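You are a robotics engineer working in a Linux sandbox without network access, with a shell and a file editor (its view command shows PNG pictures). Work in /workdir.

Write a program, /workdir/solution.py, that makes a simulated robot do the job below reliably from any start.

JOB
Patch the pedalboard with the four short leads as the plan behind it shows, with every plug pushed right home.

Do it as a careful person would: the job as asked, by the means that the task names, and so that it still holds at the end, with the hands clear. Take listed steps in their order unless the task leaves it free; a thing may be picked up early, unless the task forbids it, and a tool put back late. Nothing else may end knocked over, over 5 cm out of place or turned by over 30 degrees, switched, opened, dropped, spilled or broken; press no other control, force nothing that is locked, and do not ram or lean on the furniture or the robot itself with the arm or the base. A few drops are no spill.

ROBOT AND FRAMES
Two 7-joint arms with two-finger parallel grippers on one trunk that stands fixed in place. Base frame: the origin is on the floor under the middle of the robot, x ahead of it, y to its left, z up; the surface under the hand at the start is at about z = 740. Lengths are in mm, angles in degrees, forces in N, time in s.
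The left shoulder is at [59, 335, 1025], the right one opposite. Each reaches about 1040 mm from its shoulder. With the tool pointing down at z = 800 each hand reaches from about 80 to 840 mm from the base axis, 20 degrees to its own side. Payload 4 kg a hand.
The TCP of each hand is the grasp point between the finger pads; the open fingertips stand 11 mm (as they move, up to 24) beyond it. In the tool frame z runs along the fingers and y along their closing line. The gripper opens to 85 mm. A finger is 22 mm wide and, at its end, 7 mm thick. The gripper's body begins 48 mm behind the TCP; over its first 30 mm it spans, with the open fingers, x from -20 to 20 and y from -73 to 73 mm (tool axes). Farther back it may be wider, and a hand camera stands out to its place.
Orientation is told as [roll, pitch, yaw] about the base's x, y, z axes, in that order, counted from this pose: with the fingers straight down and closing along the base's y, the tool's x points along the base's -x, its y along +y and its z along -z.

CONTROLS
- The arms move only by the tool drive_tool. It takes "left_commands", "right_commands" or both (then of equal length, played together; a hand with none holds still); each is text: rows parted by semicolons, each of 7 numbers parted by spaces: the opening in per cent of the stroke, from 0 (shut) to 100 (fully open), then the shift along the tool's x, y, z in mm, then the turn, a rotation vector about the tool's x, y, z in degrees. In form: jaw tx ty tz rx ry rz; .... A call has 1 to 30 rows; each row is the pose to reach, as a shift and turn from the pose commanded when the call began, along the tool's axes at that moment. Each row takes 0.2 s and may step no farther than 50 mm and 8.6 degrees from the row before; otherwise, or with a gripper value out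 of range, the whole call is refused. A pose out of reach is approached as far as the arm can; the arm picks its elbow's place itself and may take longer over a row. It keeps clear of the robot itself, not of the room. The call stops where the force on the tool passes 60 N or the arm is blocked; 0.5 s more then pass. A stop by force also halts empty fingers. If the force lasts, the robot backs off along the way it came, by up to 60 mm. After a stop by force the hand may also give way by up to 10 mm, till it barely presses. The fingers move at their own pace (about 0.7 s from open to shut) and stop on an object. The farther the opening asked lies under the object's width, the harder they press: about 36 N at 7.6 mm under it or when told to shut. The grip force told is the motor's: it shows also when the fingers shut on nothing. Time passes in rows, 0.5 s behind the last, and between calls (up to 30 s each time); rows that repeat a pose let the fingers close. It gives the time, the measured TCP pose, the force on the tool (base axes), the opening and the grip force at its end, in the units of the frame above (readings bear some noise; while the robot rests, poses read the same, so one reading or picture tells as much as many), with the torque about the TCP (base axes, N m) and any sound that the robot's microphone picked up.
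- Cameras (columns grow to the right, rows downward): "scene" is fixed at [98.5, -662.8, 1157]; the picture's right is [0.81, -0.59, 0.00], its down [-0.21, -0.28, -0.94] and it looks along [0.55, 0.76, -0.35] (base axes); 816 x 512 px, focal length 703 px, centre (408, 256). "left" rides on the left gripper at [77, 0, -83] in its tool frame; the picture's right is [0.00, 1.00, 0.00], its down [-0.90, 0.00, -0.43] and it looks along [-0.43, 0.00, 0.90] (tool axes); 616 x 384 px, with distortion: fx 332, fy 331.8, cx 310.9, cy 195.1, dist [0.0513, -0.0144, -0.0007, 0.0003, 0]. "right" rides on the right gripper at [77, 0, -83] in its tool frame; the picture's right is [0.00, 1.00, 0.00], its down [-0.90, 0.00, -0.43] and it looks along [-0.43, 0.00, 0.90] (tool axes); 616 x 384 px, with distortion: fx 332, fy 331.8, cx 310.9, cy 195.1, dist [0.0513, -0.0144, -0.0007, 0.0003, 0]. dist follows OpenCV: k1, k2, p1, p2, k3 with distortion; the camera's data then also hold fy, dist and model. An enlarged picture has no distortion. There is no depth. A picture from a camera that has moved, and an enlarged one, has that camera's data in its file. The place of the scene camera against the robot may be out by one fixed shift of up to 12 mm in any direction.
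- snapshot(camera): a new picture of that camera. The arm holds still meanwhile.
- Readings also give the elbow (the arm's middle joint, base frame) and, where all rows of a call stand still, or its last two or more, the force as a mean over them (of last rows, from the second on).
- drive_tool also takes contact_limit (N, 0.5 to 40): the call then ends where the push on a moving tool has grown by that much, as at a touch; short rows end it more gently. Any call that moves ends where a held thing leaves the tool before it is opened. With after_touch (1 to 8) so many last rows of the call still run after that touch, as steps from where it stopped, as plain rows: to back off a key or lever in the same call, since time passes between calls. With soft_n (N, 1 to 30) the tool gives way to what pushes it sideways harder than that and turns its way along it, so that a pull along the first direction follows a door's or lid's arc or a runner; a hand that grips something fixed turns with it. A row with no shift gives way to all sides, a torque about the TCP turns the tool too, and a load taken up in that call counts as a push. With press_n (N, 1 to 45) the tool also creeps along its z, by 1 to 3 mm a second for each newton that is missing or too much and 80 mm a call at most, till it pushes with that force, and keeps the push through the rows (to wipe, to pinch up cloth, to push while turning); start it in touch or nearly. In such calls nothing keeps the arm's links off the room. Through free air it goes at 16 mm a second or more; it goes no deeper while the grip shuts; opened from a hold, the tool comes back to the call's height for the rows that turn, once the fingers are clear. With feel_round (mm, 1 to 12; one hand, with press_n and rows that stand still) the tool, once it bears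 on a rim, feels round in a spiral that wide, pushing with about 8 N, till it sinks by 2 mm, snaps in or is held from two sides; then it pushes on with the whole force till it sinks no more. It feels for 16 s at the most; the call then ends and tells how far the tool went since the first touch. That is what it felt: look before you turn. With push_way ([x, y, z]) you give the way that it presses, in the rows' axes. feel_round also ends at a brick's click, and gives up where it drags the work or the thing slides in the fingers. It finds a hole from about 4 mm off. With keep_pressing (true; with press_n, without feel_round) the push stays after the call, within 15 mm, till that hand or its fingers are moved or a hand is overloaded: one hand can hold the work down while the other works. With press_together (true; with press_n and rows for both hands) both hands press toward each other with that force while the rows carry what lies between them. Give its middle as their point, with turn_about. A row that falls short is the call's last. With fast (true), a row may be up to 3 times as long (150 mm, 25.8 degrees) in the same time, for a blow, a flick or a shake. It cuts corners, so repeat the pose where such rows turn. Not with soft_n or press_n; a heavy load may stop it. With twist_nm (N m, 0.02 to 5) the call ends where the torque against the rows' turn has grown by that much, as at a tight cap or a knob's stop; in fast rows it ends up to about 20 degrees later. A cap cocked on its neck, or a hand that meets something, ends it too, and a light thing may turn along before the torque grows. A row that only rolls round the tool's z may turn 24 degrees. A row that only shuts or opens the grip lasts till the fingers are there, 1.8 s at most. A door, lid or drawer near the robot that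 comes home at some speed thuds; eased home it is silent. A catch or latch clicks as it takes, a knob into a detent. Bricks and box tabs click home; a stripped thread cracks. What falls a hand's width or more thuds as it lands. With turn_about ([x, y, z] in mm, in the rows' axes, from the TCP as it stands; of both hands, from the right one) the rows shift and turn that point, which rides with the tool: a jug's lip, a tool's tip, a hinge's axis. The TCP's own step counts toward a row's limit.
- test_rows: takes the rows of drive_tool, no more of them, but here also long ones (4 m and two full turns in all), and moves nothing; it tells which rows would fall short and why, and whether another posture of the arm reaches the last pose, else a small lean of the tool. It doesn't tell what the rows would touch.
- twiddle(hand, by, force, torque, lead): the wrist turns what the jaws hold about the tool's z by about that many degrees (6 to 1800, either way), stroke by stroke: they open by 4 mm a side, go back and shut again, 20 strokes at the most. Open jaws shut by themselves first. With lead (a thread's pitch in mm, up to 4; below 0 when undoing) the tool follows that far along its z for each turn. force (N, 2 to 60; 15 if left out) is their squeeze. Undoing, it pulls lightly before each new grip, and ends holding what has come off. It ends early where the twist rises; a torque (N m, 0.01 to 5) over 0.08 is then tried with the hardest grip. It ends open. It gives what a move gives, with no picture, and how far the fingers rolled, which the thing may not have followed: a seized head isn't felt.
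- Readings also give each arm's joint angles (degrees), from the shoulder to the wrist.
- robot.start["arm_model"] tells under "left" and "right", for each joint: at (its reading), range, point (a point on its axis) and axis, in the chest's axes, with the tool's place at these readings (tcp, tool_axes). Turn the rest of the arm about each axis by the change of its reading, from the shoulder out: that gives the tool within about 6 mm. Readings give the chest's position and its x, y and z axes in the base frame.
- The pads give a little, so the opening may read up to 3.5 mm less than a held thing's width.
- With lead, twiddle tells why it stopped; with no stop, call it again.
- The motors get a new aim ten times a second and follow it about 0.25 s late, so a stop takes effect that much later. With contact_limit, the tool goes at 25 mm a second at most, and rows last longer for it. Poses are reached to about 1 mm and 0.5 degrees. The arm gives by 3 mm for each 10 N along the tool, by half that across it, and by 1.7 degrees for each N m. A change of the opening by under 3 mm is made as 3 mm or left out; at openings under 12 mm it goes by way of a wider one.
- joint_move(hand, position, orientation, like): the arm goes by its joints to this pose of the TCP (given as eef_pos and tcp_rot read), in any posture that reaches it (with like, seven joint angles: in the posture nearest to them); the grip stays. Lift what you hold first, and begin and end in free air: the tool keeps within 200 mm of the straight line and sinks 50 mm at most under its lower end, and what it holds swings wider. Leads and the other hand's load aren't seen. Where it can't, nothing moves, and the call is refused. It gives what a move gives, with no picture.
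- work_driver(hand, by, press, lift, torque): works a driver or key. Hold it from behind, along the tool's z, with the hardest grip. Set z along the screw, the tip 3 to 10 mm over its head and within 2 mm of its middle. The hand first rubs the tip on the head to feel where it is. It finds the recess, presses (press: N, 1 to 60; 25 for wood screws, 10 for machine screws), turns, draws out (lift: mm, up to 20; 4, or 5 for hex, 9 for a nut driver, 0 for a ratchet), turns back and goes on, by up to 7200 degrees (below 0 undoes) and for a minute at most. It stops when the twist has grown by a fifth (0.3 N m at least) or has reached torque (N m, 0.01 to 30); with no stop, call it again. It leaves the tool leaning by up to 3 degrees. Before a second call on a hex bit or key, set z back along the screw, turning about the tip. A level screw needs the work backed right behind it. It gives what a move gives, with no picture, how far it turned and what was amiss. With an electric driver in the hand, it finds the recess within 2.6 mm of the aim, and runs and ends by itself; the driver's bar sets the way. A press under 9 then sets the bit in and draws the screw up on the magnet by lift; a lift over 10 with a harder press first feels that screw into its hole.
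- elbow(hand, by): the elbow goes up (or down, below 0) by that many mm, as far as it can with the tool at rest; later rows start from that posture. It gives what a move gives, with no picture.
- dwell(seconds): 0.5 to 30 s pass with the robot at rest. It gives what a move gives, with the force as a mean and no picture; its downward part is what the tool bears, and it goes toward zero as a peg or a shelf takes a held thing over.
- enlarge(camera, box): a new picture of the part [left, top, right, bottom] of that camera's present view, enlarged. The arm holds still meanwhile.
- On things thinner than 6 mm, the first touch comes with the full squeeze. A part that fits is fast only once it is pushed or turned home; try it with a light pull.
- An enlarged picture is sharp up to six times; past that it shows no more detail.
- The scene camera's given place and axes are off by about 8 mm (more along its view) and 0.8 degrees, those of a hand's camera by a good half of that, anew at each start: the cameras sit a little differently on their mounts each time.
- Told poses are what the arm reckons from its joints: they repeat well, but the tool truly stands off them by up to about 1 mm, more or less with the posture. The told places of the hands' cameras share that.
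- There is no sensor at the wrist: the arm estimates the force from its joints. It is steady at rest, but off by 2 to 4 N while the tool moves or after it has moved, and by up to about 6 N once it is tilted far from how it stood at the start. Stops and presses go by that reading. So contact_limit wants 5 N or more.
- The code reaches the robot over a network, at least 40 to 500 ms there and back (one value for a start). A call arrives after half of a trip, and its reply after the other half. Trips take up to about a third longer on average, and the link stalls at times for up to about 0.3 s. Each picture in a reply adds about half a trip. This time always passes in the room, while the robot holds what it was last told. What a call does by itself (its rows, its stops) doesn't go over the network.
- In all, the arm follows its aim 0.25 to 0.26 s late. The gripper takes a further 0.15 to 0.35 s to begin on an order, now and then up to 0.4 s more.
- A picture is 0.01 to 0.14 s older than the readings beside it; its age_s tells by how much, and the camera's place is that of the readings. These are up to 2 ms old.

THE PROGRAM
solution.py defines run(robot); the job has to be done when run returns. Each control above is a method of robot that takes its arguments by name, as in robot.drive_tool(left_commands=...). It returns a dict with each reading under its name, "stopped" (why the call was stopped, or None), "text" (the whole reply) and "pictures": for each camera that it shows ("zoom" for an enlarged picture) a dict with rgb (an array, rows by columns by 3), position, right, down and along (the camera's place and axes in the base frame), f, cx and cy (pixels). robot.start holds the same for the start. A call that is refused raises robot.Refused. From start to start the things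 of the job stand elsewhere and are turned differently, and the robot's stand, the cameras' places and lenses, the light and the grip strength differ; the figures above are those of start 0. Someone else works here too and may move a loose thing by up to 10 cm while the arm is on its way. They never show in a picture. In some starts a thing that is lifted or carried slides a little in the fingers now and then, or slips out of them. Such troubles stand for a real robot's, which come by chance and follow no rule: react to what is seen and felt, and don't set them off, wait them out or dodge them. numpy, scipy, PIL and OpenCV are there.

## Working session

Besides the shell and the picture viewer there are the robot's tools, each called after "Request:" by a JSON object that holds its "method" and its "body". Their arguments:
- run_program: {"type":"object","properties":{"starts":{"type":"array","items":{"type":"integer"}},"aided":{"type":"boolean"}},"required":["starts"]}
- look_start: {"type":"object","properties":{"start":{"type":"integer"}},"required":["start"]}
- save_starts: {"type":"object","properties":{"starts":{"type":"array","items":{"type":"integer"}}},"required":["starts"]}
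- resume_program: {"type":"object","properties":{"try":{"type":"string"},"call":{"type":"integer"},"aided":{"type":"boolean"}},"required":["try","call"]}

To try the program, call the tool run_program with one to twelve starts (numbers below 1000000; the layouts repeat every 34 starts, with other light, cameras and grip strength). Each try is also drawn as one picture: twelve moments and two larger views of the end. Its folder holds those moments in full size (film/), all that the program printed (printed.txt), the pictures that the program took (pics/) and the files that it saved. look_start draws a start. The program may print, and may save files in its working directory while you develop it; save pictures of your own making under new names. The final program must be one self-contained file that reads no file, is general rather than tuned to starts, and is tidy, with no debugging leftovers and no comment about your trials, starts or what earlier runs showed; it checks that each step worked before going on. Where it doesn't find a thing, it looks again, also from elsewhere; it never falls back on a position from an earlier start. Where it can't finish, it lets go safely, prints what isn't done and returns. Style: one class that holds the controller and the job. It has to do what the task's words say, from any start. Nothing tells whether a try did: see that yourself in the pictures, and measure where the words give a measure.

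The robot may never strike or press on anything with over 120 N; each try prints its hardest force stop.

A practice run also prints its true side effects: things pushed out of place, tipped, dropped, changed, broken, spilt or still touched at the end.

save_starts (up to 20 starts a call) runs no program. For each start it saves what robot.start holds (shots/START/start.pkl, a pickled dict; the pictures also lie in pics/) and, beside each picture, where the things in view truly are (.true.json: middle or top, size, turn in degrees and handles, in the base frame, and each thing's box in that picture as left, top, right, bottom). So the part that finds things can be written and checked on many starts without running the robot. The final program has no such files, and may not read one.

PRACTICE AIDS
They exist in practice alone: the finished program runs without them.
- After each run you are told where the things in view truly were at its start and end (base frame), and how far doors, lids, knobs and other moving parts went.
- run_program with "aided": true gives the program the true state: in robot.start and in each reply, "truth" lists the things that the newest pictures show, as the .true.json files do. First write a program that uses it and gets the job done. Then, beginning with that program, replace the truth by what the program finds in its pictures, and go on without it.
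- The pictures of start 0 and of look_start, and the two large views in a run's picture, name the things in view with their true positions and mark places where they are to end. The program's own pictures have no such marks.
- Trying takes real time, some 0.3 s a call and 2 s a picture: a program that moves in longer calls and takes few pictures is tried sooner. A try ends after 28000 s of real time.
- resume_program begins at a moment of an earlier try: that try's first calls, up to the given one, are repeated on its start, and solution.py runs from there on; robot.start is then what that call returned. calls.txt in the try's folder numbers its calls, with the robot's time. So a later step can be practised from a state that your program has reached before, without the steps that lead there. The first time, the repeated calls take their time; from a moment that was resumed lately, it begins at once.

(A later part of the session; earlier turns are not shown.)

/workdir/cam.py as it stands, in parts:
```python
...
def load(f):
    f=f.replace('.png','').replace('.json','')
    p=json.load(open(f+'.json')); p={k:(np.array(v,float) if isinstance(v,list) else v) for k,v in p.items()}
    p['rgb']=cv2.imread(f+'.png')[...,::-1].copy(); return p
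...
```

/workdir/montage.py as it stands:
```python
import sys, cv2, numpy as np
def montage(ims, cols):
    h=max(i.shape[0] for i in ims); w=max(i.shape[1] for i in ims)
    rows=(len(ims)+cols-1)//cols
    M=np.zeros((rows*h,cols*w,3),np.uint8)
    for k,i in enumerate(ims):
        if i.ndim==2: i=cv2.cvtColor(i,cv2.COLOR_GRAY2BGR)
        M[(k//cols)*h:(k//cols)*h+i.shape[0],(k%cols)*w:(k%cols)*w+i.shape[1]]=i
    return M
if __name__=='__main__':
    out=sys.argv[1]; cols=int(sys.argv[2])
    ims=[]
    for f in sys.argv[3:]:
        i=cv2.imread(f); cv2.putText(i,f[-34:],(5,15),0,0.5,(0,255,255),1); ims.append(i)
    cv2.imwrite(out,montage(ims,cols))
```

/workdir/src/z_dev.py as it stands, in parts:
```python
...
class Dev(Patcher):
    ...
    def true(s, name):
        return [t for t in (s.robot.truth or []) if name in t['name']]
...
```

```bash
cd /workdir && cat src/e_job.py src/z_dev.py; cat dev.py top.py
```

```text
class Patcher:
    """Drives both arms and does the job."""

    def __init__(self, robot):
        self.robot = robot
        self.state = robot.start
        self.opening = dict.fromkeys(SIDE, STROKE)
        self.mounts = dict.fromkeys(SIDE, np.zeros(6))
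        self.board = None
        self.views = []
        self.plugged = {}

    # ------------------------------------------------------------ moving

    def call(self, control, **arguments):
        self.state = getattr(self.robot, control)(**arguments)
        return self.state

    def pose(self, hand):
        axes = Rotation.from_euler("xyz", self.state[hand + "_tcp_rot"], degrees=True)
        yaw, roll, pitch = axes.as_euler("ZXY", degrees=True)
        return np.array([*self.state[hand + "_eef_pos"], own_yaw(hand, yaw), pitch, -roll])

    def drive(self, steps, **options):
        """One call in which each given hand passes through its poses, one in each row."""
        for hand, poses in steps.items():
            now = self.pose(hand)
            back = attitude(now).T
            rows = [[100 * self.opening[hand] / STROKE, *back @ (pose[:3] - now[:3]),
                     *Rotation.from_matrix(back @ attitude(pose)).as_rotvec(degrees=True)] for pose in poses]
            options[hand + "_commands"] = ";".join(" ".join(f"{v:.2f}" for v in row) for row in rows)
        return self.call("drive_tool", **options)

    def move(self, paths, pace=45.0, **options):
        """Take the hands along their paths together; True if they arrived."""
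        hands = list(paths)
        legs = max(len(path) for path in paths.values())
        steps = [np.array([self.pose(hand) for hand in hands])]
        for leg in range(legs):
            begin, end = steps[-1], np.array([paths[h][min(leg, len(paths[h]) - 1)] for h in hands])
            shift, twist = np.linalg.norm((end - begin).reshape(-1, 2, 3), axis=2).max(0)
            count = int(np.ceil(max(shift / pace, twist / 7.5, 1)))
            steps += [begin + (end - begin) * k / count for k in range(1, count + 1)]
        steps = np.array(steps)
        if len(steps) > 30 or np.abs(steps[..., 3] - steps[0, :, 3]).max() > 150:
            return all(self.move(dict(zip(hands, half.swapaxes(0, 1))), pace + 1, **options)
                       for half in np.array_split(steps[1:], 2))
        self.drive(dict(zip(hands, steps[1:].swapaxes(0, 1))), **options)
        misses = np.abs([self.pose(hand) for hand in hands] - steps[-1])
        return not self.state["stopped"] and misses.max() < 4

    def grip(self, hands, opening):
        self.opening.update(dict.fromkeys(hands, opening))
        self.drive({hand: [self.pose(hand)] * 2 for hand in hands})

    def holds_plug(self, hand):
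        return abs(self.state[hand + "_opening"] - 2 * BARREL_RADIUS) < 2.5

    def press(self, hand, way, force, rows, shift=(0, 0, 0), **options):
        """Let a hand creep along a way till it pushes with that force; gives its travel."""
        begin = self.pose(hand)
        self.drive({hand: [begin + [*shift, 0, 0, 0]] * rows}, press_n=force,
                   push_way=(attitude(begin).T @ way).tolist(), **options)
        return (self.pose(hand) - begin)[:3] @ way

    def at_board(self, hand, x, y, height, yaw=0, pitch=0, lean=0):
        """A pose before the board, mirrored for the right hand; height is over the table."""
        side = SIDE[hand]
        point = place(self.board, [x, side * y, height - SOCKET_HEIGHT])[0]
        return np.array([*point, self.board[3] + side * yaw, pitch, side * lean])

    def way_up(self, hand):
        """The hand's pose, raised if need be till it clears the pedals."""
        pose = self.pose(hand)
        return raised(pose, max(0, self.table + CLEAR_HEIGHT - pose[2]))

    @property
    def table(self):
        return TABLE_GUESS if self.board is None else self.board[2] - SOCKET_HEIGHT

    @property
    def inward(self):
        return heading_axis(self.board[3])

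    # ------------------------------------------------------------ looking

    def look(self, hand):
        picture = self.robot.snapshot(camera=hand)["pictures"][hand]
        return remount(make_view(picture, hand), self.mounts[hand])

    def look_closely(self, hand, points):
        """An enlarged view that holds these points."""
        pose = self.pose(hand)
        axes = attitude(pose)
        camera = remount({"eye": pose[:3] + axes @ CAMERA_PLACE, "axes": axes @ CAMERA_AXES,
                          "focal": CAMERA_FOCAL, "centre": CAMERA_SIZE / 2}, self.mounts[hand])
        pixels = project(camera, np.array(points))
        half = CAMERA_SIZE / 2 * np.clip(((np.ptp(pixels, axis=0) + 30) / CAMERA_SIZE).max(), 0.2, 1)
        middle = np.clip((pixels.min(0) + pixels.max(0)) / 2, half, CAMERA_SIZE - half)
        box = np.concatenate([middle - half, middle + half]).round().astype(int).tolist()
        picture = self.robot.enlarge(camera=hand, box=box)["pictures"]["zoom"]
        return remount(make_view(picture, hand), self.mounts[hand])

    def empty_sockets(self, views, reach):
        empty = [s for s in range(len(SOCKETS)) if s not in self.plugged]
        sights = [(view, find_sockets(view, self.board, empty, reach)) for view in views]
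        return [(view, found) for view, found in sights if found]

    def find_the_board(self):
        """Bring the arms into their working posture and find the board under them."""
        for hand in SIDE:
            if np.abs(np.subtract(self.state[hand + "_joint angles"], POSTURE)).max() > 50:
                self.call("joint_move", hand=hand, position=[470, 190 * SIDE[hand], TABLE_GUESS + 310],
                          orientation=[0, 0, 0], like=POSTURE)
        for x, y in ((470, 0), (400, 80), (400, -80), (560, 0)):
            self.move({hand: [np.array([x, y + 160 * SIDE[hand], TABLE_GUESS + 310, 0, 0, 0])] for hand in SIDE})
            self.board = find_board([self.look(hand) for hand in SIDE], TABLE_GUESS + SOCKET_HEIGHT)
            if self.board is not None:
                return
        raise RuntimeError("the pedalboard was not found")

    def measure_the_board(self):
        """Look at the sockets from several sides, which also tells how the cameras sit."""
        sights = []
        for pose in MEASURING_POSES:
            self.move({hand: [self.at_board(hand, *pose)] for hand in SIDE})
            views = [make_view(self.robot.snapshot(camera=hand)["pictures"][hand], hand) for hand in SIDE]
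            sights += self.empty_sockets(views, 16)
        if min(sum(len(found) for view, found in sights if view["hand"] == hand) for hand in SIDE) < 8:
            return False
        board, mounts, error = calibrate(sights, self.board)
        if error < 0.8:
            self.board, self.mounts = board, mounts
        return error < 0.8

    def survey(self, shift=(0, 0)):
        """Look over the leads and the board from above, and follow the board if it has moved."""
        self.opening = dict.fromkeys(SIDE, STROKE)
        self.move({hand: [self.way_up(hand), self.at_board(hand, *SURVEY_POSE) + [*shift, 0, 0, 0, 0]]
                   for hand in SIDE})
        self.views = [self.look(hand) for hand in SIDE]
        rough = find_board(self.views, self.board[2])
        if rough is not None and np.abs(place(rough, SOCKETS) - place(self.board, SOCKETS)).max() > 12:
            self.board = rough

    def loose_plugs(self, colour, views):
        """The poses of that lead's plugs that lie on the table, from left to right."""
        seated = [place(self.board, SOCKETS[s] - [SHOULDER, 0, 0]) for s in self.plugged]
        found = []
        for view in views:
            for score, pose in find_plugs(view, colour, self.table):
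                x, y, _ = within(self.board, pose[:3])
                line = unit(pose[:3] - view["eye"])
                behind_one = any(np.linalg.norm(np.cross(line, p - view["eye"])) < 14 for p in seated)
                on_board = x > 0 and abs(y) < PLATE_HALF_WIDTH
                if not (behind_one or on_board or x > 120 or abs(y) > 420):
                    found.append((score, pose))
        best = []
        for _, pose in sorted(found, key=lambda item: -item[0]):
            if all(np.linalg.norm(pose[:3] - other[:3]) > 13 for other in best):
                best.append(pose)
        return sorted(best[:2 - list(self.plugged.values()).count(colour)], key=lambda pose: -pose[1])

    def seek_plugs(self, colour):
        """All loose plugs of a lead; looks again from elsewhere while one is missing."""
        views = list(self.views)
        for shift in ((-70, 60), (110, -90), (110, 90), (-70, -60), None):
            plugs = self.loose_plugs(colour, views)
            if len(plugs) == 2 - list(self.plugged.values()).count(colour):
                return plugs
            if shift:
                self.survey(shift)
                views += self.views
        raise RuntimeError(f"a plug of the {colour} lead was not found")

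    # ------------------------------------------------------------ picking up

    def grasp_pose(self, hand, plug, pitch):
        """Pose and opening for taking a lying plug, leaning as little as the board allows."""
        for lean in sorted(range(-27, 28, 3), key=abs):
            opening = 28.0 if lean == 0 else 21.0
            angles = [own_yaw(hand, plug[3]), pitch, lean]
            pose = hand_pose(plug[:3], [0, 0, 0], angles)
            along = attitude(pose)[:, 2]
            pose[:3] += along * (self.table + lowest_corner(angles, opening) - pose[2]) / along[2]
            if room_from_board(self.board, pose, opening) > 4:
                break
        return pose, opening

    def hover(self, hand, plug, pitch):
        pose, self.opening[hand] = self.grasp_pose(hand, plug, pitch)
        return pose - np.append(HOVER * attitude(pose)[:, 2], [0, 0, 0])

    def pick(self, hand, colour, plug, pitch):
        """From the hover over a plug: look, reach down to the table and take it by the barrel."""
        for _ in range(3):
            seen = [pose for _, pose in find_plugs(self.look(hand), colour, self.table)]
            seen = min(seen, key=lambda pose: np.linalg.norm(pose[:3] - plug[:3]), default=None)
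            if seen is None or np.linalg.norm(seen[:3] - plug[:3]) > 130:
                return False
            moved, plug = np.linalg.norm(seen[:3] - plug[:3]), seen
            if moved < 12:
                break
            self.move({hand: [self.hover(hand, plug, pitch)]})
        pose, self.opening[hand] = self.grasp_pose(hand, plug, pitch)
        down = np.append(attitude(pose)[:, 2], [0, 0, 0])
        self.move({hand: [pose - 55 * down, pose - 17 * down]}, pace=25)
        self.move({hand: [pose - 3 * down]}, pace=5, contact_limit=8)
        if not self.state["stopped"]:
            self.move({hand: [raised(pose, -4)]}, pace=1.5, contact_limit=6)
        self.note("touch", hand, pose)
        if self.pose(hand)[2] - pose[2] < 7:
            self.move({hand: [raised(self.pose(hand), 2.0)]})
            self.grip([hand], 0)
            self.note("grip", hand, pose)
            if self.holds_plug(hand):
                return True
        self.let_go([hand])
        return False

    def let_go(self, hands):
        """Open the fingers a little and draw them back along themselves."""
        self.grip(hands, 24)
        poses = {hand: self.pose(hand) for hand in hands}
        self.move({hand: [pose - np.append(HOVER * attitude(pose)[:, 2], [0, 0, 0])]
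                   for hand, pose in poses.items()}, pace=30)

    def lay_out(self, colour, distance):
        """Lay a lead straight, at that distance before the board, with one hand at each end."""
        plugs = dict(zip(SIDE, self.seek_plugs(colour)))
        self.move({hand: [self.way_up(hand), self.hover(hand, plug, 0)] for hand, plug in plugs.items()})
        held = [hand for hand, plug in plugs.items() if self.pick(hand, colour, plug, 0)]
        if len(held) == 2:
            paths = {}
            for hand in held:
                pose = self.pose(hand)
                goal = self.at_board(hand, -distance, LAID_HALF_SPAN, pose[2] - self.table + 1, 90)
                goal[4:] = pose[4:]
                away = pose - np.append(self.inward * (25 if abs(pose[5]) > 2 else 0), [0, 0, 0])
                paths[hand] = [raised(away, 3), raised(away, 40), raised(goal, 40), raised(goal, 8), goal]
            self.move(paths, pace=25)
            self.note("laid", "left", goal)
        if held:
            self.let_go(held)

    def clear_the_front(self):
        """Lay the leads side by side where the patched ones will not cover them."""
        self.survey()
        lying = {colour: np.mean([within(self.board, plug[:3])[0] for plug in self.seek_plugs(colour)])
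                 for colour in LEADS}
        order = sorted(LEADS, key=lying.get, reverse=True)
        for colour, distance in reversed(list(zip(order, LAID_DISTANCES))):
            for _ in range(3):
                places = [within(self.board, plug[:3]) for plug in self.seek_plugs(colour)]
                if all(abs(x + distance) < 20 for x, _, _ in places):
                    break
                self.lay_out(colour, distance)
                self.survey()
        return order

    # ------------------------------------------------------------ plugging in

    def hold_the_board(self, hand, socket):
        """Press on the bare front of a pedal's top, beside that socket."""
        side = SIDE[hand]
        spots = [y + dy for y in PEDAL_Y for dy in range(-32, 33, 4)]
        y = min(spots, key=lambda spot: abs(spot - SOCKETS[socket, 1] - side * 135))
        angles = [self.board[3], -5, 35 * side]

        def over(height):
            point = place(self.board, [22, y, PEDAL_TOP + height])[0]
            return hand_pose(point, [0, 0, FINGERTIP], angles)

        self.opening[hand] = 0
        self.move({hand: [self.way_up(hand), over(70) - np.append(40 * self.inward, [0, 0, 0])]})
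        sights = self.empty_sockets([self.look(hand)], 14)
        if sights:
            self.board = follow_board(sights, self.board)
        self.note("board", hand, None)
        self.move({hand: [over(40), over(12)]}, pace=25)
        self.press(hand, -UP, 10, 4)
        self.press(hand, -UP, HOLD_FORCE, 7, shift=-8 * self.inward, keep_pressing=True)
        self.note("hold", hand, over(4))

    def aim(self, hand, socket, held, gap):
        """The pose that puts a held plug (middle and tilt in the fingers) before a socket."""
        middle, tilt = held
        point = place(self.board, SOCKETS[socket] - [TIP + gap, 0, 0])[0]
        home = place(self.board, SOCKETS[socket] - [SHOULDER - 15, 0, 0])[0]
        for lean in range(10, 41, 3):
            angles = [self.board[3], tilt, lean * SIDE[hand]]
            if stretch(hand, hand_pose(home, middle, angles)) < LONGEST_STRETCH:
                break
        return hand_pose(point, middle, angles)

    def plug_in(self, colour, plug, socket, hand):
        holder = OTHER[hand]
        self.hold_the_board(holder, socket)
        self.move({hand: [self.way_up(hand), self.hover(hand, plug, GRIP_PITCH)]})
        if not self.pick(hand, colour, plug, GRIP_PITCH):
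            return False
        pose = self.pose(hand)
        held = (np.array([0, 0, (pose[2] - self.table - BARREL_RADIUS) / np.cos(np.radians(GRIP_PITCH))]), GRIP_PITCH)
        goal = self.aim(hand, socket, held, 14)
        before = raised(self.aim(hand, socket, held, 30), 30)
        self.move({hand: [raised(pose, 60), before, goal]}, pace=25)
        if not self.holds_plug(hand):
            self.let_go([hand])
            return False
        hole = place(self.board, SOCKETS[socket])[0]
        for _ in range(2):
            pose = self.pose(hand)
            middle = pose[:3] + attitude(pose) @ held[0]
            views = [self.look_closely(h, [hole + 10 * UP, middle + BOOT_END * self.inward]) for h in (hand, holder)]
            sights = self.empty_sockets(views, 6)
            self.note("align", hand, (socket, colour, held, views, [f for _, f in sights]))
            if sights:
                self.board = follow_board(sights, self.board)
            self.move({hand: [self.aim(hand, socket, held, 14)]})
        depth = self.press(hand, self.inward, 8, 12, soft_n=2) - 14
        self.note("soft", hand, depth)
        if depth < 6:
            depth += self.press(hand, self.inward, 10, 5, feel_round=5)
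            self.note("feel", hand, depth)
        if depth > 6:
            for force in (26, 32, 38):
                depth += self.press(hand, self.inward, force, 8, soft_n=4)
                self.note("firm", hand, depth)
                if "snap" in self.state["text"]:
                    self.plugged[socket] = colour
                    break
        self.press(hand, self.inward, 2, 5)
        self.note("eased", hand, depth)
        pose = self.pose(hand)
        middle = pose[:3] + attitude(pose) @ held[0]
        views = [self.look_closely(h, [hole + 10 * UP, middle + BOOT_END * self.inward]) for h in (hand, holder)]
        self.note("home", hand, (socket, colour, held, views, []))
        self.let_go([hand])
        return socket in self.plugged

    def patch(self, colour, pair):
        for _ in range(4):
            todo = [s for s in sorted(pair) if s not in self.plugged]
            if not todo:
                return
            plugs = self.seek_plugs(colour)
            choices = list(zip(plugs, todo))
            if len(todo) == 2:
                def slack(k):
                    mouth = place(self.board, SOCKETS[todo[k]] - [40, 0, 0])[0]
                    return abs(np.linalg.norm(place(plugs[1 - k], [BOOT_END, 0, 0])[0] - mouth) - CABLE_LENGTH + 20)
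                choices = [choices[min((0, 1), key=slack)]]
            plug, socket = choices[0]
            hand = "left" if socket == min(pair) else "right"
            self.plug_in(colour, plug, socket, hand)
            self.move({h: [self.way_up(h)] for h in SIDE})
            self.survey()

    def note(self, *args):
        pass

    def run(self):
        self.find_the_board()
        self.measure_the_board()
        self.note("measured", "left", None)
        order = self.clear_the_front()
        for colour, pair in zip(order, ((0, 2), (3, 6), (7, 4), (5, 1))):
            self.patch(colour, pair)


def run(robot):
    Patcher(robot).run()


# ======== practice only
import pickle, traceback, time as _time
np.set_printoptions(precision=1, suppress=True, linewidth=200)
class Spy:
    def __init__(s, robot):
        s.r = robot; s.start = robot.start; s.Refused = robot.Refused; s.n = 0; s.truth = None; s.t = 0
        s.f = open('log.txt', 'w'); s.calls = open('detail.txt', 'w')
    def __getattr__(s, name):
        def f(**kw):
            r = getattr(s.r, name)(**kw); s.n += 1
            t = r.get('truth'); s.truth = t['things'] if isinstance(t, dict) else t
            s.t = r.get('time_s', s.t)
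            e = [l for l in r.get('text', '').split('\n') if l and not l.startswith(('left_', 'right_', 'chest', 'time', 'left joints', 'right joints'))]
            if name in ('drive_tool', 'joint_move', 'dwell'):
                print(s.n, s.t, name, {k: (v.count(';') + 1 if 'comm' in k else np.round(np.array(v, float), 2).tolist()) for k, v in kw.items() if k != 'hand'}, file=s.calls)
                for h in SIDE:
                    print('     ', h[0], r[h + '_eef_pos'], r[h + '_tcp_rot'], 'F', r[h + '_contact_force'], r[h + '_opening'], r[h + '_joint angles'], file=s.calls)
                if e or r['stopped']: print('      !!', r['stopped'], e, file=s.calls)
                s.calls.flush()
            s.extra = e
            return r
        return f
class Dev(Patcher):
    def log(s, *a):
        print('%d t%.0f' % (s.robot.n, s.robot.t), *a, file=s.robot.f, flush=True)
    def true(s, name):
        return [t for t in (s.robot.truth or []) if name in t['name']]
    def note(s, tag, hand, x):
        st = s.state; p = s.pose(hand); F = np.array(st.get(hand + '_mean force') or st[hand + '_contact_force'])
        b = s.true('pedalboard'); b = (b[0]['centre'], b[0]['yaw']) if b else ''
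        pl = sorted(s.true('jack plug'), key=lambda t: np.linalg.norm(p[:3] - t['centre']))[:1]
        pl = (pl[0]['centre'], pl[0]['tilt']) if pl else ''
        if tag in ('touch', 'grip', 'hold', 'laid'): s.log(tag, hand[0], 'd', p - x, 'F', F, st[hand + '_opening'], (st['stopped'] or '')[:40], x[4:], pl if tag == 'grip' else '')
        elif tag in ('measured', 'board'): s.log(tag, s.board, b, s.mounts if tag == 'measured' else '')
        elif tag in ('align', 'home'):
            socket, colour, held, views, found = x
            s.data.append(dict(tag=tag, hand=hand, socket=socket, colour=colour, held=held, board=s.board.copy(), pose=p, truth=s.robot.truth, n=s.robot.n,
                               views=[dict(v, rgb=v['rgb'].astype('u1'), maps={}) for v in views]))
            s.log(tag, hand[0], socket, p, 'mid+12.5', p[:3] + attitude(p) @ held[0] + 12.5 * s.inward, pl, 'hole', place(s.board, SOCKETS[socket])[0], [list(f) for f in found])
        else:
            o = OTHER[hand]
            s.log(tag, hand[0], np.round(x, 1), p, 'F', F, 'Fo', st[o + '_contact_force'], pl, b, [e[:90] for e in s.robot.extra])
    def move(s, paths, pace=45.0, **o):
        ok = Patcher.move(s, paths, pace, **o)
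        if not ok and 'contact_limit' not in o: s.log('MISS', {h: s.pose(h) - p[-1] for h, p in paths.items()}, s.state['stopped'], s.robot.extra)
        return ok
def run(robot):
    d = Dev(Spy(robot)); d.data = []
    try: d.run()
    except Exception: d.log(traceback.format_exc()); print(traceback.format_exc()[-400:])
    print('plugged', d.plugged, 't', d.robot.t)
    pickle.dump(d.data, open('data.pkl', 'wb'))
import glob, pickle, numpy as np
src=''.join(open(f).read() for f in sorted(glob.glob('/workdir/src/[a-d]_*.py')))
exec(src)
from montage import montage
np.set_printoptions(precision=2,suppress=True,linewidth=200)
import json
def pic(f):
    f=f.replace('.png','').replace('.json','')
    p=json.load(open(f+'.json')); p['rgb']=cv2.imread(f+'.png')[...,::-1].copy(); return p
def bgr(v): return v['rgb'].clip(0,255).astype('u1')[...,::-1].copy()
# top views of all surveys of a run: python3 top.py run first cols
from dev import *
import os,sys
def tops(run,first=0,last=9999,scale=1.6):
    d=f'runs/{run}/pics/'; fs=sorted(os.listdir(d)); L=[int(f[:3]) for f in fs if f.endswith('left.png')]
    ims=[]; b=None
    for n in L:
        if os.path.exists(d+'%03d_right.png'%(n+1)) and first<=n<=last:
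            vs=[make_view(pic(d+'%03d_left'%n),'left'),make_view(pic(d+'%03d_right'%(n+1)),'right')]
            if vs[0]['eye'][2]<1120: continue
            if b is None: b=find_board(vs,781.)
            xs=np.arange(30,-400,-scale);ys=np.arange(330,-330,-scale)
            P=place(b,grid(xs,ys,[-36])).reshape(len(xs),len(ys),3)
            a=[sample(v,v['rgb'],P) for v in vs]; k=len(ys)//2
            im=np.hstack([a[0][:,:k],a[1][:,k:]]).clip(0,255).astype('u1')[...,::-1].copy()
            cv2.putText(im,f'{run} {n}',(3,im.shape[0]-5),0,.45,(0,0,0),1); ims.append(im)
    return ims
if __name__=='__main__':
    ims=[]
    for r in sys.argv[3:]: ims+=tops(r,int(sys.argv[1]))
    cv2.imwrite('v/b.png',montage(ims,int(sys.argv[2])))
```

View /workdir/start0/pics/000_scene.png

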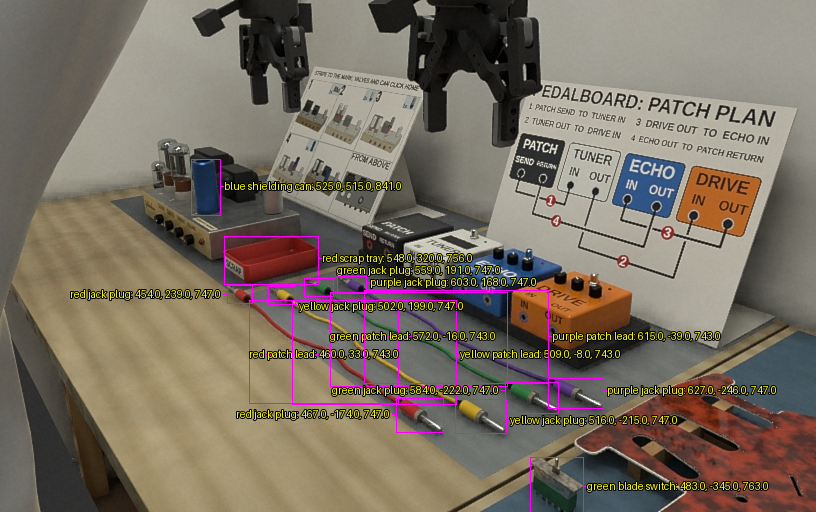

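```bash
cd /workdir && ls runs runs/010_start0 && cat runs/010_start0/log.txt | cut -c1-260 | head -90; cat montage.py; cat t7.py; nproc
```

```text
runs:
003_start0
004_start0
005_start0
006_start0
007_start0
008_start12
008_start14
008_start33
008_start9
009_start0
009_start9
010_start0
010_start14
010_start3
011_start14

runs/010_start0:
calls.txt
data.pkl
detail.txt
film
film.png
log.txt
pics
printed.txt
solution.py
18 t15 measured [671.   22.4 781.2  -0.3] ([741.0, 22.0, 781.0], -90.0) {'left': array([ 3.6,  5.2,  2.2, -0. , -0.2, -0. ]), 'right': array([ 0.4,  1.9,  3.8, -0.1, -0.5, -0.4])}
26 t31 touch l d [ 1.2  0.1 -2.1  0.1  0.1 -0. ] F [-0.4  1.7  1.4] 28.4  [0. 0.] 
28 t34 grip l d [ 0.5 -0.  -1.5 -0.   0.2 -0.1] F [-0.6  0.2 -1. ] 13.6  [0. 0.] ([455.0, 240.0, 747.0], 90)
32 t39 touch r d [ 0.1  0.2 -1.9  0.3  0.1  0.1] F [-0.3 -0.3  1.2] 28.4 stopped in row 6 (right hand): the force [0. 0.] 
34 t42 grip r d [0.3 0.  0.  0.3 0.1 0.1] F [-0.  -0.5 -0.4] 13.9  [0. 0.] ([468.0, -174.0, 747.0], 90)
35 t45 laid l d [  2.3 383.6  -1.3 179.9   0.4  -0.3] F [0.6 1.4 0.3] 13.6  [0.1 0.1] 
45 t62 touch l d [-0.  -0.3 -2.2  0.3  0.  -0.1] F [-1.   1.1  1.8] 28.1  [0. 0.] 
47 t65 grip l d [-0.  -0.1 -1.1  0.4  0.  -0.1] F [-0.5  1.2 -1.1] 13.6  [0. 0.] ([502.0, 199.0, 747.0], 90)
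51 t70 touch r d [ 0.7 -0.5 -2.  -0.5 -0.1 -0.3] F [-1.7 -0.6  3.6] 27.5  [0. 0.] 
53 t73 grip r d [ 0.5 -0.4 -1.5 -0.5 -0.1 -0.2] F [-1.6 -0.2  0.6] 13.9  [0. 0.] ([516.0, -215.0, 747.0], 90)
54 t76 laid l d [  2.  384.2  -0.3 180.2   0.1   0.4] F [-0.3  0.7 -0.5] 13.6  [-0.1 -0.2] 
64 t93 touch l d [-0.1  0.2 -1.8  0.1  0.  -0.2] F [-0.4 -0.8  2.8] 28.4  [0. 0.] 
66 t96 grip l d [ 0.2  0.4 -1.3  0.1  0.  -0.2] F [0.6 0.1 0.5] 13.6  [0. 0.] ([559.0, 191.0, 747.0], 90)
70 t101 touch r d [ 0.2 -0.4 -2.   0.1 -0.1 -0. ] F [-0.8 -1.2  2.5] 27.5  [0. 0.] 
72 t103 grip r d [-0.4  0.4 -1.6  0.1 -0.2  0.1] F [-0.4 -1.2 -0.1] 13.6  [0. 0.] ([584.0, -222.0, 747.0], 90)
73 t106 laid l d [  2.  384.3   0.4 180.    0.4  -0.4] F [-0.1  1.5 -0.6] 13.6  [-0.2  0.1] 
83 t124 touch l d [ 0.5 -0.4 -2.   0.1  0.1 -0.1] F [-1.4  0.1  4.6] 28.4  [0. 0.] 
85 t126 grip l d [-0.   0.5 -1.5  0.1  0.1 -0.1] F [-0.2  0.6  1.1] 13.6  [0. 0.] ([603.0, 168.0, 747.0], 90)
89 t131 touch r d [ 0.3  0.4 -1.9 -0.3 -0.   0.2] F [-0.9 -0.1  3.9] 28.1  [0. 0.] 
91 t134 grip r d [ 0.3  0.3 -1.3 -0.3  0.   0.4] F [-0.1 -1.4  1.1] 13.9  [0. 0.] ([628.0, -245.0, 747.0], 90)
92 t137 laid l d [  1.6 384.   -1.4 179.9   0.2  -0.8] F [-0.4 -0.6  1.6] 13.6  [0.  0.4] 
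99 t149 board [670.9  22.3 781.2  -0.4] ([741.0, 22.0, 781.0], -90.0) 
102 t156 hold r d [-0.  -0.1 -0.1  0.9 -1.5 -1.7] F [-2.2 -5.6 32.2] 0.0  [ -5. -35.] 
107 t166 touch l d [-0.   0.1 -2.3 -0.2  0.3  0.1] F [0.6 1.1 2.7] 28.4  [-10.   0.] 
109 t168 grip l d [-0.1 -0.3 -1.5 -0.2  0.2 -0. ] F [-0.9  0.9  1.2] 13.9  [-10.   0.] ([482.0, 229.0, 747.0], 90)
112 t173 align l 0 [607.6 221.1 798.4  -0.3 -10.3  10.1] mid+12.5 [623.3 217.9 781.1] ([625.0, 218.0, 780.0], 91) hole [672.3 217.3 781.2] [[0], [1, 2]]
115 t174 align l 0 [606.8 220.2 797.8  -0.7  -9.7   9.9] mid+12.5 [622.3 217.1 780.5] ([625.0, 217.0, 779.0], 90) hole [672.1 217.5 781.2] [[0], [1, 2]]
117 t180 soft l 8.4 [630.6 221.2 798.4  -0.6 -10.2  11.3] F [-1.8  0.4 -1. ] Fo [-4.6, -7.0, 41.4] ([648.0, 218.0, 780.0], 91) ([741.0, 22.0, 781.0], -90.0) []
118 t182 firm l 25.2 [647.4 221.3 798.8  -0.6  -8.9  11.3] F [-16.4   2.    2.1] Fo [-4.2, -6.8, 41.2] ([664.0, 218.0, 781.0], 91) ([741.0, 22.0, 781.0], -90.0) []
119 t184 firm l 28.4 [650.6 221.2 798.9  -0.8  -8.   11.2] F [-28.9   2.5   2.4] Fo [-4.1, -7.1, 41.1] ([667.0, 218.0, 781.0], 90) ([741.0, 22.0, 781.0], -90.0) ['heard: snap']
120 t186 eased l 28.4 [650.2 221.2 798.6  -0.7  -9.4  11.4] F [-6.8 -1.1 -8.2] Fo [-5.3, -7.7, 42.1] ([667.0, 218.0, 781.0], 91) ([741.0, 22.0, 781.0], -90.0) []
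122 t186 home l 0 [650.2 221.2 798.6  -0.7  -9.4  11.4] mid+12.5 [665.6 217.6 781.4] ([667.0, 218.0, 781.0], 91) hole [672.4 217.6 781.2] []
125 t192 MISS {'left': array([ 0.6, -0.5,  0. , -0.1,  0.1,  0. ]), 'right': array([ -6.6,   0.7, -35.4,  -0.6,   1.4,   1.6])} None []
130 t200 board [671.   23.1 781.2  -0.5] ([741.0, 22.0, 781.0], -90.0) 
133 t205 hold l d [-1.8  1.1  0.1 -0.5 -1.5  1.2] F [ 1.1  2.5 35.7] 0.0  [-5. 35.] 
138 t216 touch r d [ 0.  -0.2 -1.9  0.2  0.1 -0.1] F [ 0.8 -1.1  3.8] 28.1  [-10.   0.] 
140 t218 grip r d [ 0.1  0.5 -1.2  0.2 -0.1 -0. ] F [ 1.3 -0.7  1.5] 13.6  [-10.   0.] ([443.0, -83.0, 750.0], 91)
143 t223 align r 2 [607.1 101.4 797.9  -0.9 -10.1 -10.2] mid+12.5 [622.8 104.4 780.3] ([616.0, 103.0, 782.0], 90) hole [671.7 104.1 781.2] [[2], [1, 2, 3, 4, 5, 6]]
146 t224 align r 2 [606.3 101.2 798.5  -0.   -9.8  -9.7] mid+12.5 [621.9 104.1 780.9] ([615.0, 104.0, 783.0], 90) hole [671.1 103.7 781.2] [[2], [1, 2, 3, 4, 5]]
148 t230 soft r 11.7 [631.4 101.4 796.6  -1.2 -10.3 -10.5] F [-1.7 -0.5 -1.7] Fo [-0.2, 2.8, 41.5] ([640.0, 104.0, 781.0], 91) ([741.0, 22.0, 781.0], -90.0) []
149 t232 firm r 37.1 [656.8 101.4 796.9  -1.2  -9.8  -9.2] F [-12.8  -1.9  -0.6] Fo [0.3, 3.0, 41.0] ([665.0, 104.0, 781.0], 90) ([741.0, 22.0, 781.0], -90.0) ['heard: snap']
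150 t234 eased r 37.1 [656.4 101.2 796.5  -1.1 -10.8  -9.8] F [-4.7  1.1 -2.8] Fo [-0.4, 2.8, 41.7] ([665.0, 104.0, 781.0], 91) ([741.0, 22.0, 781.0], -90.0) []
152 t234 home r 2 [656.4 101.2 796.5  -1.1 -10.8  -9.8] mid+12.5 [672.3 104.  779. ] ([665.0, 104.0, 781.0], 91) hole [671.1 103.6 781.2] []
155 t239 MISS {'left': array([ -6.6,  -1.4, -32.9,   0.4,   1.4,  -1.2]), 'right': array([ 0.6,  0.9,  0.4, -0. ,  0. ,  0.1])} None []
160 t248 board [670.9  23.1 781.2  -0.5] ([741.0, 22.0, 781.0], -90.0) 
163 t254 hold l d [-1.1  0.5 -0.2 -0.7 -1.7  1.3] F [-0.9  4.4 34. ] 0.0  [-5. 35.] 
168 t264 touch r d [ 0.2 -0.  -2.1  0.1  0.1 -0. ] F [-1.8 -2.6  3.7] 27.5  [-10.   0.] 
170 t267 grip r d [ 0.3 -0.5 -1.4 -0.3 -0.   0.1] F [ 0.  -1.8  2.7] 13.6  [-10.   0.] ([592.0, -110.0, 747.0], 90)
173 t271 align r 6 [ 605.1 -125.8  797.2   -0.5  -10.1  -10. ] mid+12.5 [ 620.8 -122.9  779.8] ([621.0, -123.0, 779.0], 90) hole [ 669.6 -123.9  781.2] [[6], [4, 5, 6, 7]]
176 t273 align r 6 [ 605.3 -128.6  799.1   -0.6  -10.1  -10. ] mid+12.5 [ 621.  -125.7  781.7] ([622.0, -125.0, 781.0], 90) hole [ 669.8 -125.1  781.2] [[6], [5, 6, 7]]
178 t278 soft r 1.8 [ 620.9 -126.8  798.2    0.3   -9.8   -9.2] F [-3.4 -0.8  0.2] Fo [-2.5, 5.4, 41.6] ([637.0, -124.0, 780.0], 90) ([741.0, 22.0, 781.0], -90.0) []
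179 t281 feel r 18.9 [ 638.  -128.   799.9    0.6   -9.7   -9.1] F [-6.3 -1.3  0.1] Fo [-2.7, 5.4, 41.8] ([654.0, -125.0, 781.0], 90) ([741.0, 22.0, 781.0], -90.0) ['the right tool went since the first touch: [17.2, -1.0, 1.5]', 'stopped in row 5 (right hand):
180 t284 firm r 30.7 [ 649.8 -128.   800.2    0.7   -8.4   -8.8] F [-17.8  -2.5   2.4] Fo [-2.0, 5.0, 41.1] ([665.0, -125.0, 781.0], 90) ([741.0, 22.0, 781.0], -90.0) ['heard: snap']
181 t285 eased r 30.7 [ 649.5 -128.1  799.7    0.7   -9.2   -9.1] F [-4.5  1.3 -4.9] Fo [-2.8, 5.5, 42.0] ([665.0, -125.0, 781.0], 90) ([741.0, 22.0, 781.0], -90.0) []
183 t285 home r 6 [ 649.5 -128.1  799.7    0.7   -9.2   -9.1] mid+12.5 [ 664.8 -125.4  782.2] ([665.0, -125.0, 781.0], 90) hole [ 669.7 -124.6  781.2] []
186 t291 MISS {'left': array([ -7.3,  -1.1, -35.4,   0.4,   1.4,  -1.7]), 'right': array([ 1.1,  0. , -0.1,  0.1,  0.1, -0. ])} None []
191 t298 board [671.8  23.1 781.2  -0.4] ([741.0, 22.0, 781.0], -90.0) 
194 t304 hold r d [-0.1 -1.2  0.   0.2 -1.7 -1.4] F [-1.1 -2.3 35.3] 0.0  [ -5. -35.] 
199 t315 touch l d [ 0.5  0.2 -2.1 -0.1 -0.1 -0. ] F [0.1 1.3 5.3] 28.4  [-10.   0.] 
201 t317 grip l d [ 0.5  0.4 -1.5 -0.1 -0.1 -0. ] F [0.5 0.2 1.8] 13.9  [-10.   0.] ([417.0, 153.0, 748.0], 92)
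204 t322 align l 3 [607.8  60.1 797.8  -0.3 -10.   10.1] mid+12.5 [623.4  56.9 780.5] ([624.0, 58.0, 780.0], 91) hole [672.   56.1 781.2] [[3], [1, 4, 5]]
207 t323 align l 3 [606.4  58.9 798.8  -0.2 -10.   10.1] mid+12.5 [622.   55.7 781.5] ([623.0, 56.0, 781.0], 92) hole [671.3  55.5 781.2] [[3], [1, 4, 5]]
209 t328 soft l 8.0 [628.7  59.8 797.2  -1.9 -10.8  10.9] F [-2.   1.2 -1.4] Fo [-1.8, -2.7, 42.6] ([646.0, 56.0, 780.0], 92) ([741.0, 22.0, 781.0], -90.0) []
210 t330 firm l 25.7 [646.4  59.5 798.8  -1.6  -8.8  11.5] F [-15.3   4.9   0.7] Fo [-1.4, -2.4, 42.2] ([663.0, 56.0, 781.0], 91) ([741.0, 22.0, 781.0], -90.0) []
211 t333 firm l 29.7 [650.4  59.8 799.3  -1.6  -7.4  11.1] F [-27.5   4.7   1.9] Fo [-0.9, -2.2, 41.7] ([667.0, 56.0, 781.0], 90) ([741.0, 22.0, 781.0], -90.0) ['heard: snap']
212 t335 eased l 29.7 [650.1  59.7 798.5  -1.7  -8.8  11.6] F [-6.1 -2.7 -5.8] Fo [-2.0, -2.7, 42.9] ([666.0, 56.0, 781.0], 91) ([741.0, 22.0, 781.0], -90.0) []
214 t335 home l 3 [650.1  59.7 798.5  -1.7  -8.8  11.6] mid+12.5 [665.2  56.  781.3] ([666.0, 56.0, 781.0], 91) hole [671.3  55.4 781.2] []
216 t339 MISS {'left': array([ 1. ,  4.7,  3.3, -0. , -0.8, -0.1])} None []
217 t340 MISS {'left': array([ 0. ,  0.1, -0.8, -0.1,  0.1,  0. ]), 'right': array([ -7.4,   1.9, -33.5,  -0.4,   1.5,   1.5])} None []
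222 t347 board [670.4  22.7 781.2  -0.4] ([741.0, 22.0, 781.0], -90.0) 
225 t353 hold r d [-1.6 -0.7 -0.3  0.5 -1.3 -1.1] F [ 1.2 -2.6 35. ] 0.0  [ -5. -35.] 
230 t363 touch l d [ 0.1 -0.3 -2.1  0.4  0.3  0.1] F [-0.9  1.3  4.4] 28.4  [-10.   0.] 
232 t366 grip l d [ 0.1 -0.7 -1.4  0.3 -0.   0.4] F [-0.9 -0.1  1.7] 13.9  [-10.   0.] ([384.0, 231.0, 747.0], 90)
235 t370 align l 4 [605.9  -6.8 796.9  -0.6 -10.   10. ] mid+12.5 [621.5 -10.  779.5] ([624.0, -10.0, 778.0], 90) hole [670.2 -10.3 781.2] [[4], [5]]
238 t372 align l 4 [606.2  -6.4 799.   -0.6 -10.   10. ] mid+12.5 [621.8  -9.6 781.6] ([625.0, -9.0, 781.0], 90) hole [670.9 -10.3 781.2] [[4], [5]]
240 t377 soft l 8.8 [629.1  -7.3 798.2  -0.4 -10.9   9.8] F [-2.6 -0.2  0.5] Fo [-0.8, -3.7, 42.3] ([648.0, -10.0, 780.0], 92) ([741.0, 22.0, 781.0], -90.0) []
241 t379 firm l 21.6 [641.9  -7.3 798.5  -0.7  -9.6   9.9] F [-18.6   3.8   3. ] Fo [-0.4, -3.3, 42.1] ([660.0, -10.0, 781.0], 91) ([741.0, 22.0, 781.0], -90.0) []
242 t381 firm l 28.7 [649.   -7.1 799.   -0.9  -8.6   9.8] F [-27.5   3.    1.7] Fo [0.5, -2.9, 41.1] ([666.0, -10.0, 781.0], 90) ([741.0, 22.0, 781.0], -90.0) ['heard: snap']
243 t383 eased l 28.7 [648.7  -6.9 798.4  -1.  -10.2  10.4] F [-6.2 -4.5 -5.9] Fo [-0.7, -3.3, 42.1] ([666.0, -10.0, 781.0], 91) ([741.0, 22.0, 781.0], -90.0) []
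245 t383 home l 4 [648.7  -6.9 798.4  -1.  -10.2  10.4] mid+12.5 [664.3 -10.3 781.1] ([666.0, -10.0, 781.0], 91) hole [671.1 -10.3 781.2] []
247 t388 MISS {'left': array([ 2.9,  3.7,  4.6,  0.8, -1. , -0.4])} None []
248 t389 MISS {'left': array([-0.2,  0. ,  0. ,  0. ,  0.1,  0. ]), 'right': array([ -7.5,   1.4, -30.4,  -0.4,   1.4,   1.1])} None []
253 t397 board [671.7  22.5 781.2  -0.6] ([741.0, 22.0, 781.0], -90.0) 
256 t403 hold l d [ 0.4  0.7 -0.3 -0.8 -1.9  2. ] F [ 1.3  4.2 33.8] 0.0  [-5. 35.] 
261 t414 touch r d [ 0.9  0.  -1.9 -0.1 -0.   0.3] F [ 0.3 -0.6  2.7] 28.4 stopped in row 5 (right hand): the force [-10.   0.] 
263 t417 grip r d [-0.1  0.2  0.  -0.1  0.1  0.3] F [ 0.2  0.1 -0.2] 13.9  [-10.   0.] ([352.0, -242.0, 747.0], 90)
266 t422 align r 7 [ 604.8 -174.6  799.7   -0.4   -9.9  -10.2] mid+12.5 [ 620.6 -171.4  781. ] ([622.0, -171.0, 780.0], 90) hole [ 669.7 -172.5  781.2] [[7], [5, 7]]
269 t424 align r 7 [ 604.7 -175.1  799.7   -0.5  -10.1   -9.5] mid+12.5 [ 620.6 -172.1  780.9] ([622.0, -172.0, 780.0], 90) hole [ 669.7 -172.8  781.2] [[7], [5, 7]]
271 t429 soft r 10.2 [ 629.2 -175.2  800.    -0.7  -10.6   -9.4] F [-2.6 -0.4 -0.4] Fo [0.8, 4.3, 40.7] ([647.0, -172.0, 780.0], 91) ([741.0, 22.0, 781.0], -90.0) []
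272 t431 firm r 29.2 [ 648.2 -175.4  800.7   -0.7   -9.4   -9.5] F [-15.3  -1.5   1.8] Fo [0.7, 4.5, 40.8] ([665.0, -172.0, 781.0], 91) ([741.0, 22.0, 781.0], -90.0) ['heard: snap']
import sys, cv2, numpy as np
def montage(ims, cols):
    h=max(i.shape[0] for i in ims); w=max(i.shape[1] for i in ims)
    rows=(len(ims)+cols-1)//cols
    M=np.zeros((rows*h,cols*w,3),np.uint8)
    for k,i in enumerate(ims):
        if i.ndim==2: i=cv2.cvtColor(i,cv2.COLOR_GRAY2BGR)
        M[(k//cols)*h:(k//cols)*h+i.shape[0],(k%cols)*w:(k%cols)*w+i.shape[1]]=i
    return M
if __name__=='__main__':
    out=sys.argv[1]; cols=int(sys.argv[2])
    ims=[]
    for f in sys.argv[3:]:
        i=cv2.imread(f); cv2.putText(i,f[-34:],(5,15),0,0.5,(0,255,255),1); ims.append(i)
    cv2.imwrite(out,montage(ims,cols))
from dev import *
import sys,time
E=[]
for r in sys.argv[1:]:
    for d in pickle.load(open(f'runs/{r}/data.pkl','rb')):
        if d['tag']!='align': continue
        vs=[dict(v,rgb=v['rgb'].astype('f'),maps={}) for v in d['views']]
        p=d['pose']; R=attitude(p); t=time.time()
        sc,h=fit_held_plug(vs,d['colour'],p[:3],R)
        a=R@held_axis(h); c=p[:3]+R@h[:3]+12.5*a
        T=min([x for x in d['truth'] if x['name']==d['colour']+' jack plug'],key=lambda x:np.linalg.norm(c-x['centre']))
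        sc1,h1=fit_held_plug(vs[:1],d['colour'],p[:3],R)
        f=[find_sockets(v,d['board'],[d['socket']],10,0.6) for v in vs]
        print(d['socket'],d['colour'][0],'%.2f'%sc,h,'err',c-T['centre'],'%.1f'%(np.degrees(np.arccos(a[2]))-T['tilt']),'own',h1-h,[ray_offsets(v,d['board'],x) if x else None for v,x in zip(vs,f)],'%.1f'%(time.time()-t))
2
```

```bash
cd /workdir && cat x1.py; ls runs/011_start14/pics | tr '\n' ' '; cat runs/011_start14/log.txt | cut -c1-250; python3 - <<'E'
import json,glob
for s in (0,7,12,14,16,19,20):
    t=json.load(open(glob.glob(f'shots/{s}/pics/*scene*.true.json')[0]))
    th=t['things'] if isinstance(t,dict) else t
    print(s,[ (x['name'][:9],x.get('centre'),x.get('top'),x.get('size'),x.get('yaw')) for x in th if 'pedalboard' in x['name'] or 'purple' in x['name']])
E
```

```text
def run(robot):
    d = Dev(Spy(robot)); d.data = []
    d.board=np.array([679.7,-113.7,781.9,-1.5]); d.mounts={'left':np.array([-2.9,0.9,-2.,-0.5,0.5,0.7]),'right':np.array([0.9,-6.8,-5.3,-0.1,-0.2,-0.1])}
    c=place(d.board,[0,235,-37])[0]
    h='left'; d.opening[h]=85
    for k,(p) in enumerate([(-70,235,60,0,-35,0),(-40,250,75,-25,-25,25),(-70,170,70,30,-30,0)]):
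        d.move({h:[d.at_board(h,*p)]})
        v=d.look_closely(h,[c-[0,30,0],c+[0,30,15]])
    d.survey()
    plugs=dict(zip(SIDE,d.seek_plugs('purple')))
    d.move({h:[d.way_up(h),d.hover(h,plugs[h],0)]})
    print(d.pick(h,'purple',plugs[h],0))
    p=d.pose(h)
    o='right'
    d.move({o:[d.at_board(o,-100,-110,110,-35,-25,20)]})
    for dd in ([0,0,0],[0,0,10],[0,0,25],[0,0,40],[-15,0,40],[-30,0,40],[-50,0,40],[-70,0,40]):
        d.move({h:[p+[*dd,0,0,0]]},pace=10); d.call('dwell',seconds=.5)
        v=d.look_closely(o,[c-[20,40,0],c+[0,40,25]])
        print(dd,d.state['left_mean force'],[(t['centre'],t['yaw'],t['tilt'],t['foot_top_z']) for t in d.true('pedalboard')])
028_right.json 028_right.png 030_zoom.json 030_zoom.png 033_zoom.json 033_zoom.png 036_zoom.json 036_zoom.png 038_left.json 038_left.png 039_right.json 039_right.png 042_left.json 042_left.png 053_zoom.json 053_zoom.png 057_zoom.json 057_zoom.png 060_zoom.json 060_zoom.png 064_zoom.json 064_zoom.png 068_zoom.json 068_zoom.png 071_zoom.json 071_zoom.png 075_zoom.json 075_zoom.png 079_zoom.json 079_zoom.png 14 t71 touch l d [ 0.5 -0.  -2.7 -0.1  0.2 -0. ] F [-2.2 -0.5  2.1] 28.4  [0. 0.] 
16 t74 grip l d [ 0.6  0.2 -1.5 -0.1 -0.1 -0. ] F [-1.2 -1.  -0.6] 14.0  [0. 0.] ([711.0, 210.0, 747.0], 90)
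0 [('purple pa', [615.0, -39.0, 743.0], None, None, None), ('purple ja', [603.0, 168.0, 747.0], None, [14.0, 14.0, 70.0], 177.0), ('purple ja', [627.0, -246.0, 747.0], None, [14.0, 14.0, 70.0], 7.0)]
7 [('purple pa', [692.0, 67.0, 743.0], None, None, None), ('purple ja', [715.0, 272.0, 748.0], None, [14.0, 14.0, 70.0], 89.0), ('purple ja', [667.0, -139.0, 747.0], None, [14.0, 14.0, 70.0], 21.0)]
12 [('purple pa', [628.0, 76.0, 743.0], None, None, None), ('purple ja', [645.0, 282.0, 747.0], None, [14.0, 14.0, 70.0], 170.0), ('purple ja', [610.0, -130.0, 747.0], None, [14.0, 14.0, 70.0], -2.0)]
14 [('purple pa', [660.0, 9.0, 743.0], None, None, None), ('purple ja', [709.0, 210.0, 747.0], None, [14.0, 14.0, 70.0], -8.0), ('purple ja', [610.0, -192.0, 747.0], None, [14.0, 14.0, 70.0], 156.0)]
16 [('purple pa', [652.0, 106.0, 743.0], None, None, None), ('purple ja', [658.0, 313.0, 747.0], None, [14.0, 14.0, 70.0], 172.0), ('purple ja', [644.0, -101.0, 747.0], None, [14.0, 14.0, 70.0], 1.0)]
19 [('purple pa', [689.0, 103.0, 743.0], None, None, None), ('purple ja', [721.0, 308.0, 747.0], None, [14.0, 14.0, 70.0], 165.0), ('purple ja', [657.0, -101.0, 747.0], None, [14.0, 14.0, 70.0], -6.0)]
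20 [('purple pa', [621.0, 6.0, 743.0], None, None, None), ('purple ja', [608.0, 213.0, 747.0], None, [14.0, 14.0, 70.0], 176.0), ('purple ja', [630.0, -200.0, 747.0], None, [14.0, 14.0, 70.0], -1.0), ('pedalboar', [742.0, -10.0, 781.0], None, [470.0, 140.0, 82.0], -91.0)]
```

```bash
cd /workdir && python3 montage.py v/a.png 3 runs/011_start14/pics/030_zoom.png runs/011_start14/pics/033_zoom.png runs/011_start14/pics/036_zoom.png runs/011_start14/pics/038_left.png runs/011_start14/pics/064_zoom.png runs/011_start14/pics/079_zoom.png && python3 -c "
import cv2
i=cv2.imread('v/a.png'); cv2.imwrite('v/a.png',cv2.resize(i,None,fx=0.8,fy=0.8,interpolation=cv2.INTER_AREA))"; cat runs/011_start14/printed.txt
```

```text
True
[0, 0, 0] [-1.66, -1.43, -0.67] [([750.0, -114.0, 781.0], -91.0, 0, [740.0, 823.0])]
[0, 0, 10] [-0.2, -3.23, -2.4] [([750.0, -114.0, 781.0], -91.0, 0, [740.0, 823.0])]
[0, 0, 25] [-1.49, -7.66, -5.75] [([750.0, -114.0, 781.0], -91.0, 0, [740.0, 823.0])]
[0, 0, 40] [-1.3, -8.64, -7.94] [([752.0, -114.0, 781.0], -92.0, 0, [740.0, 823.0])]
[-15, 0, 40] [1.38, -9.27, -8.81] [([752.0, -114.0, 781.0], -92.0, 0, [740.0, 823.0])]
[-30, 0, 40] [2.92, -8.05, -8.9] [([751.0, -114.0, 781.0], -91.0, 0, [740.0, 823.0])]
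[-50, 0, 40] [5.07, -8.0, -7.47] [([747.0, -115.0, 781.0], -90.0, 0, [740.0, 823.0])]
[-70, 0, 40] [5.29, -7.32, -6.01] [([742.0, -116.0, 781.0], -89.0, 0, [740.0, 823.0])]
```

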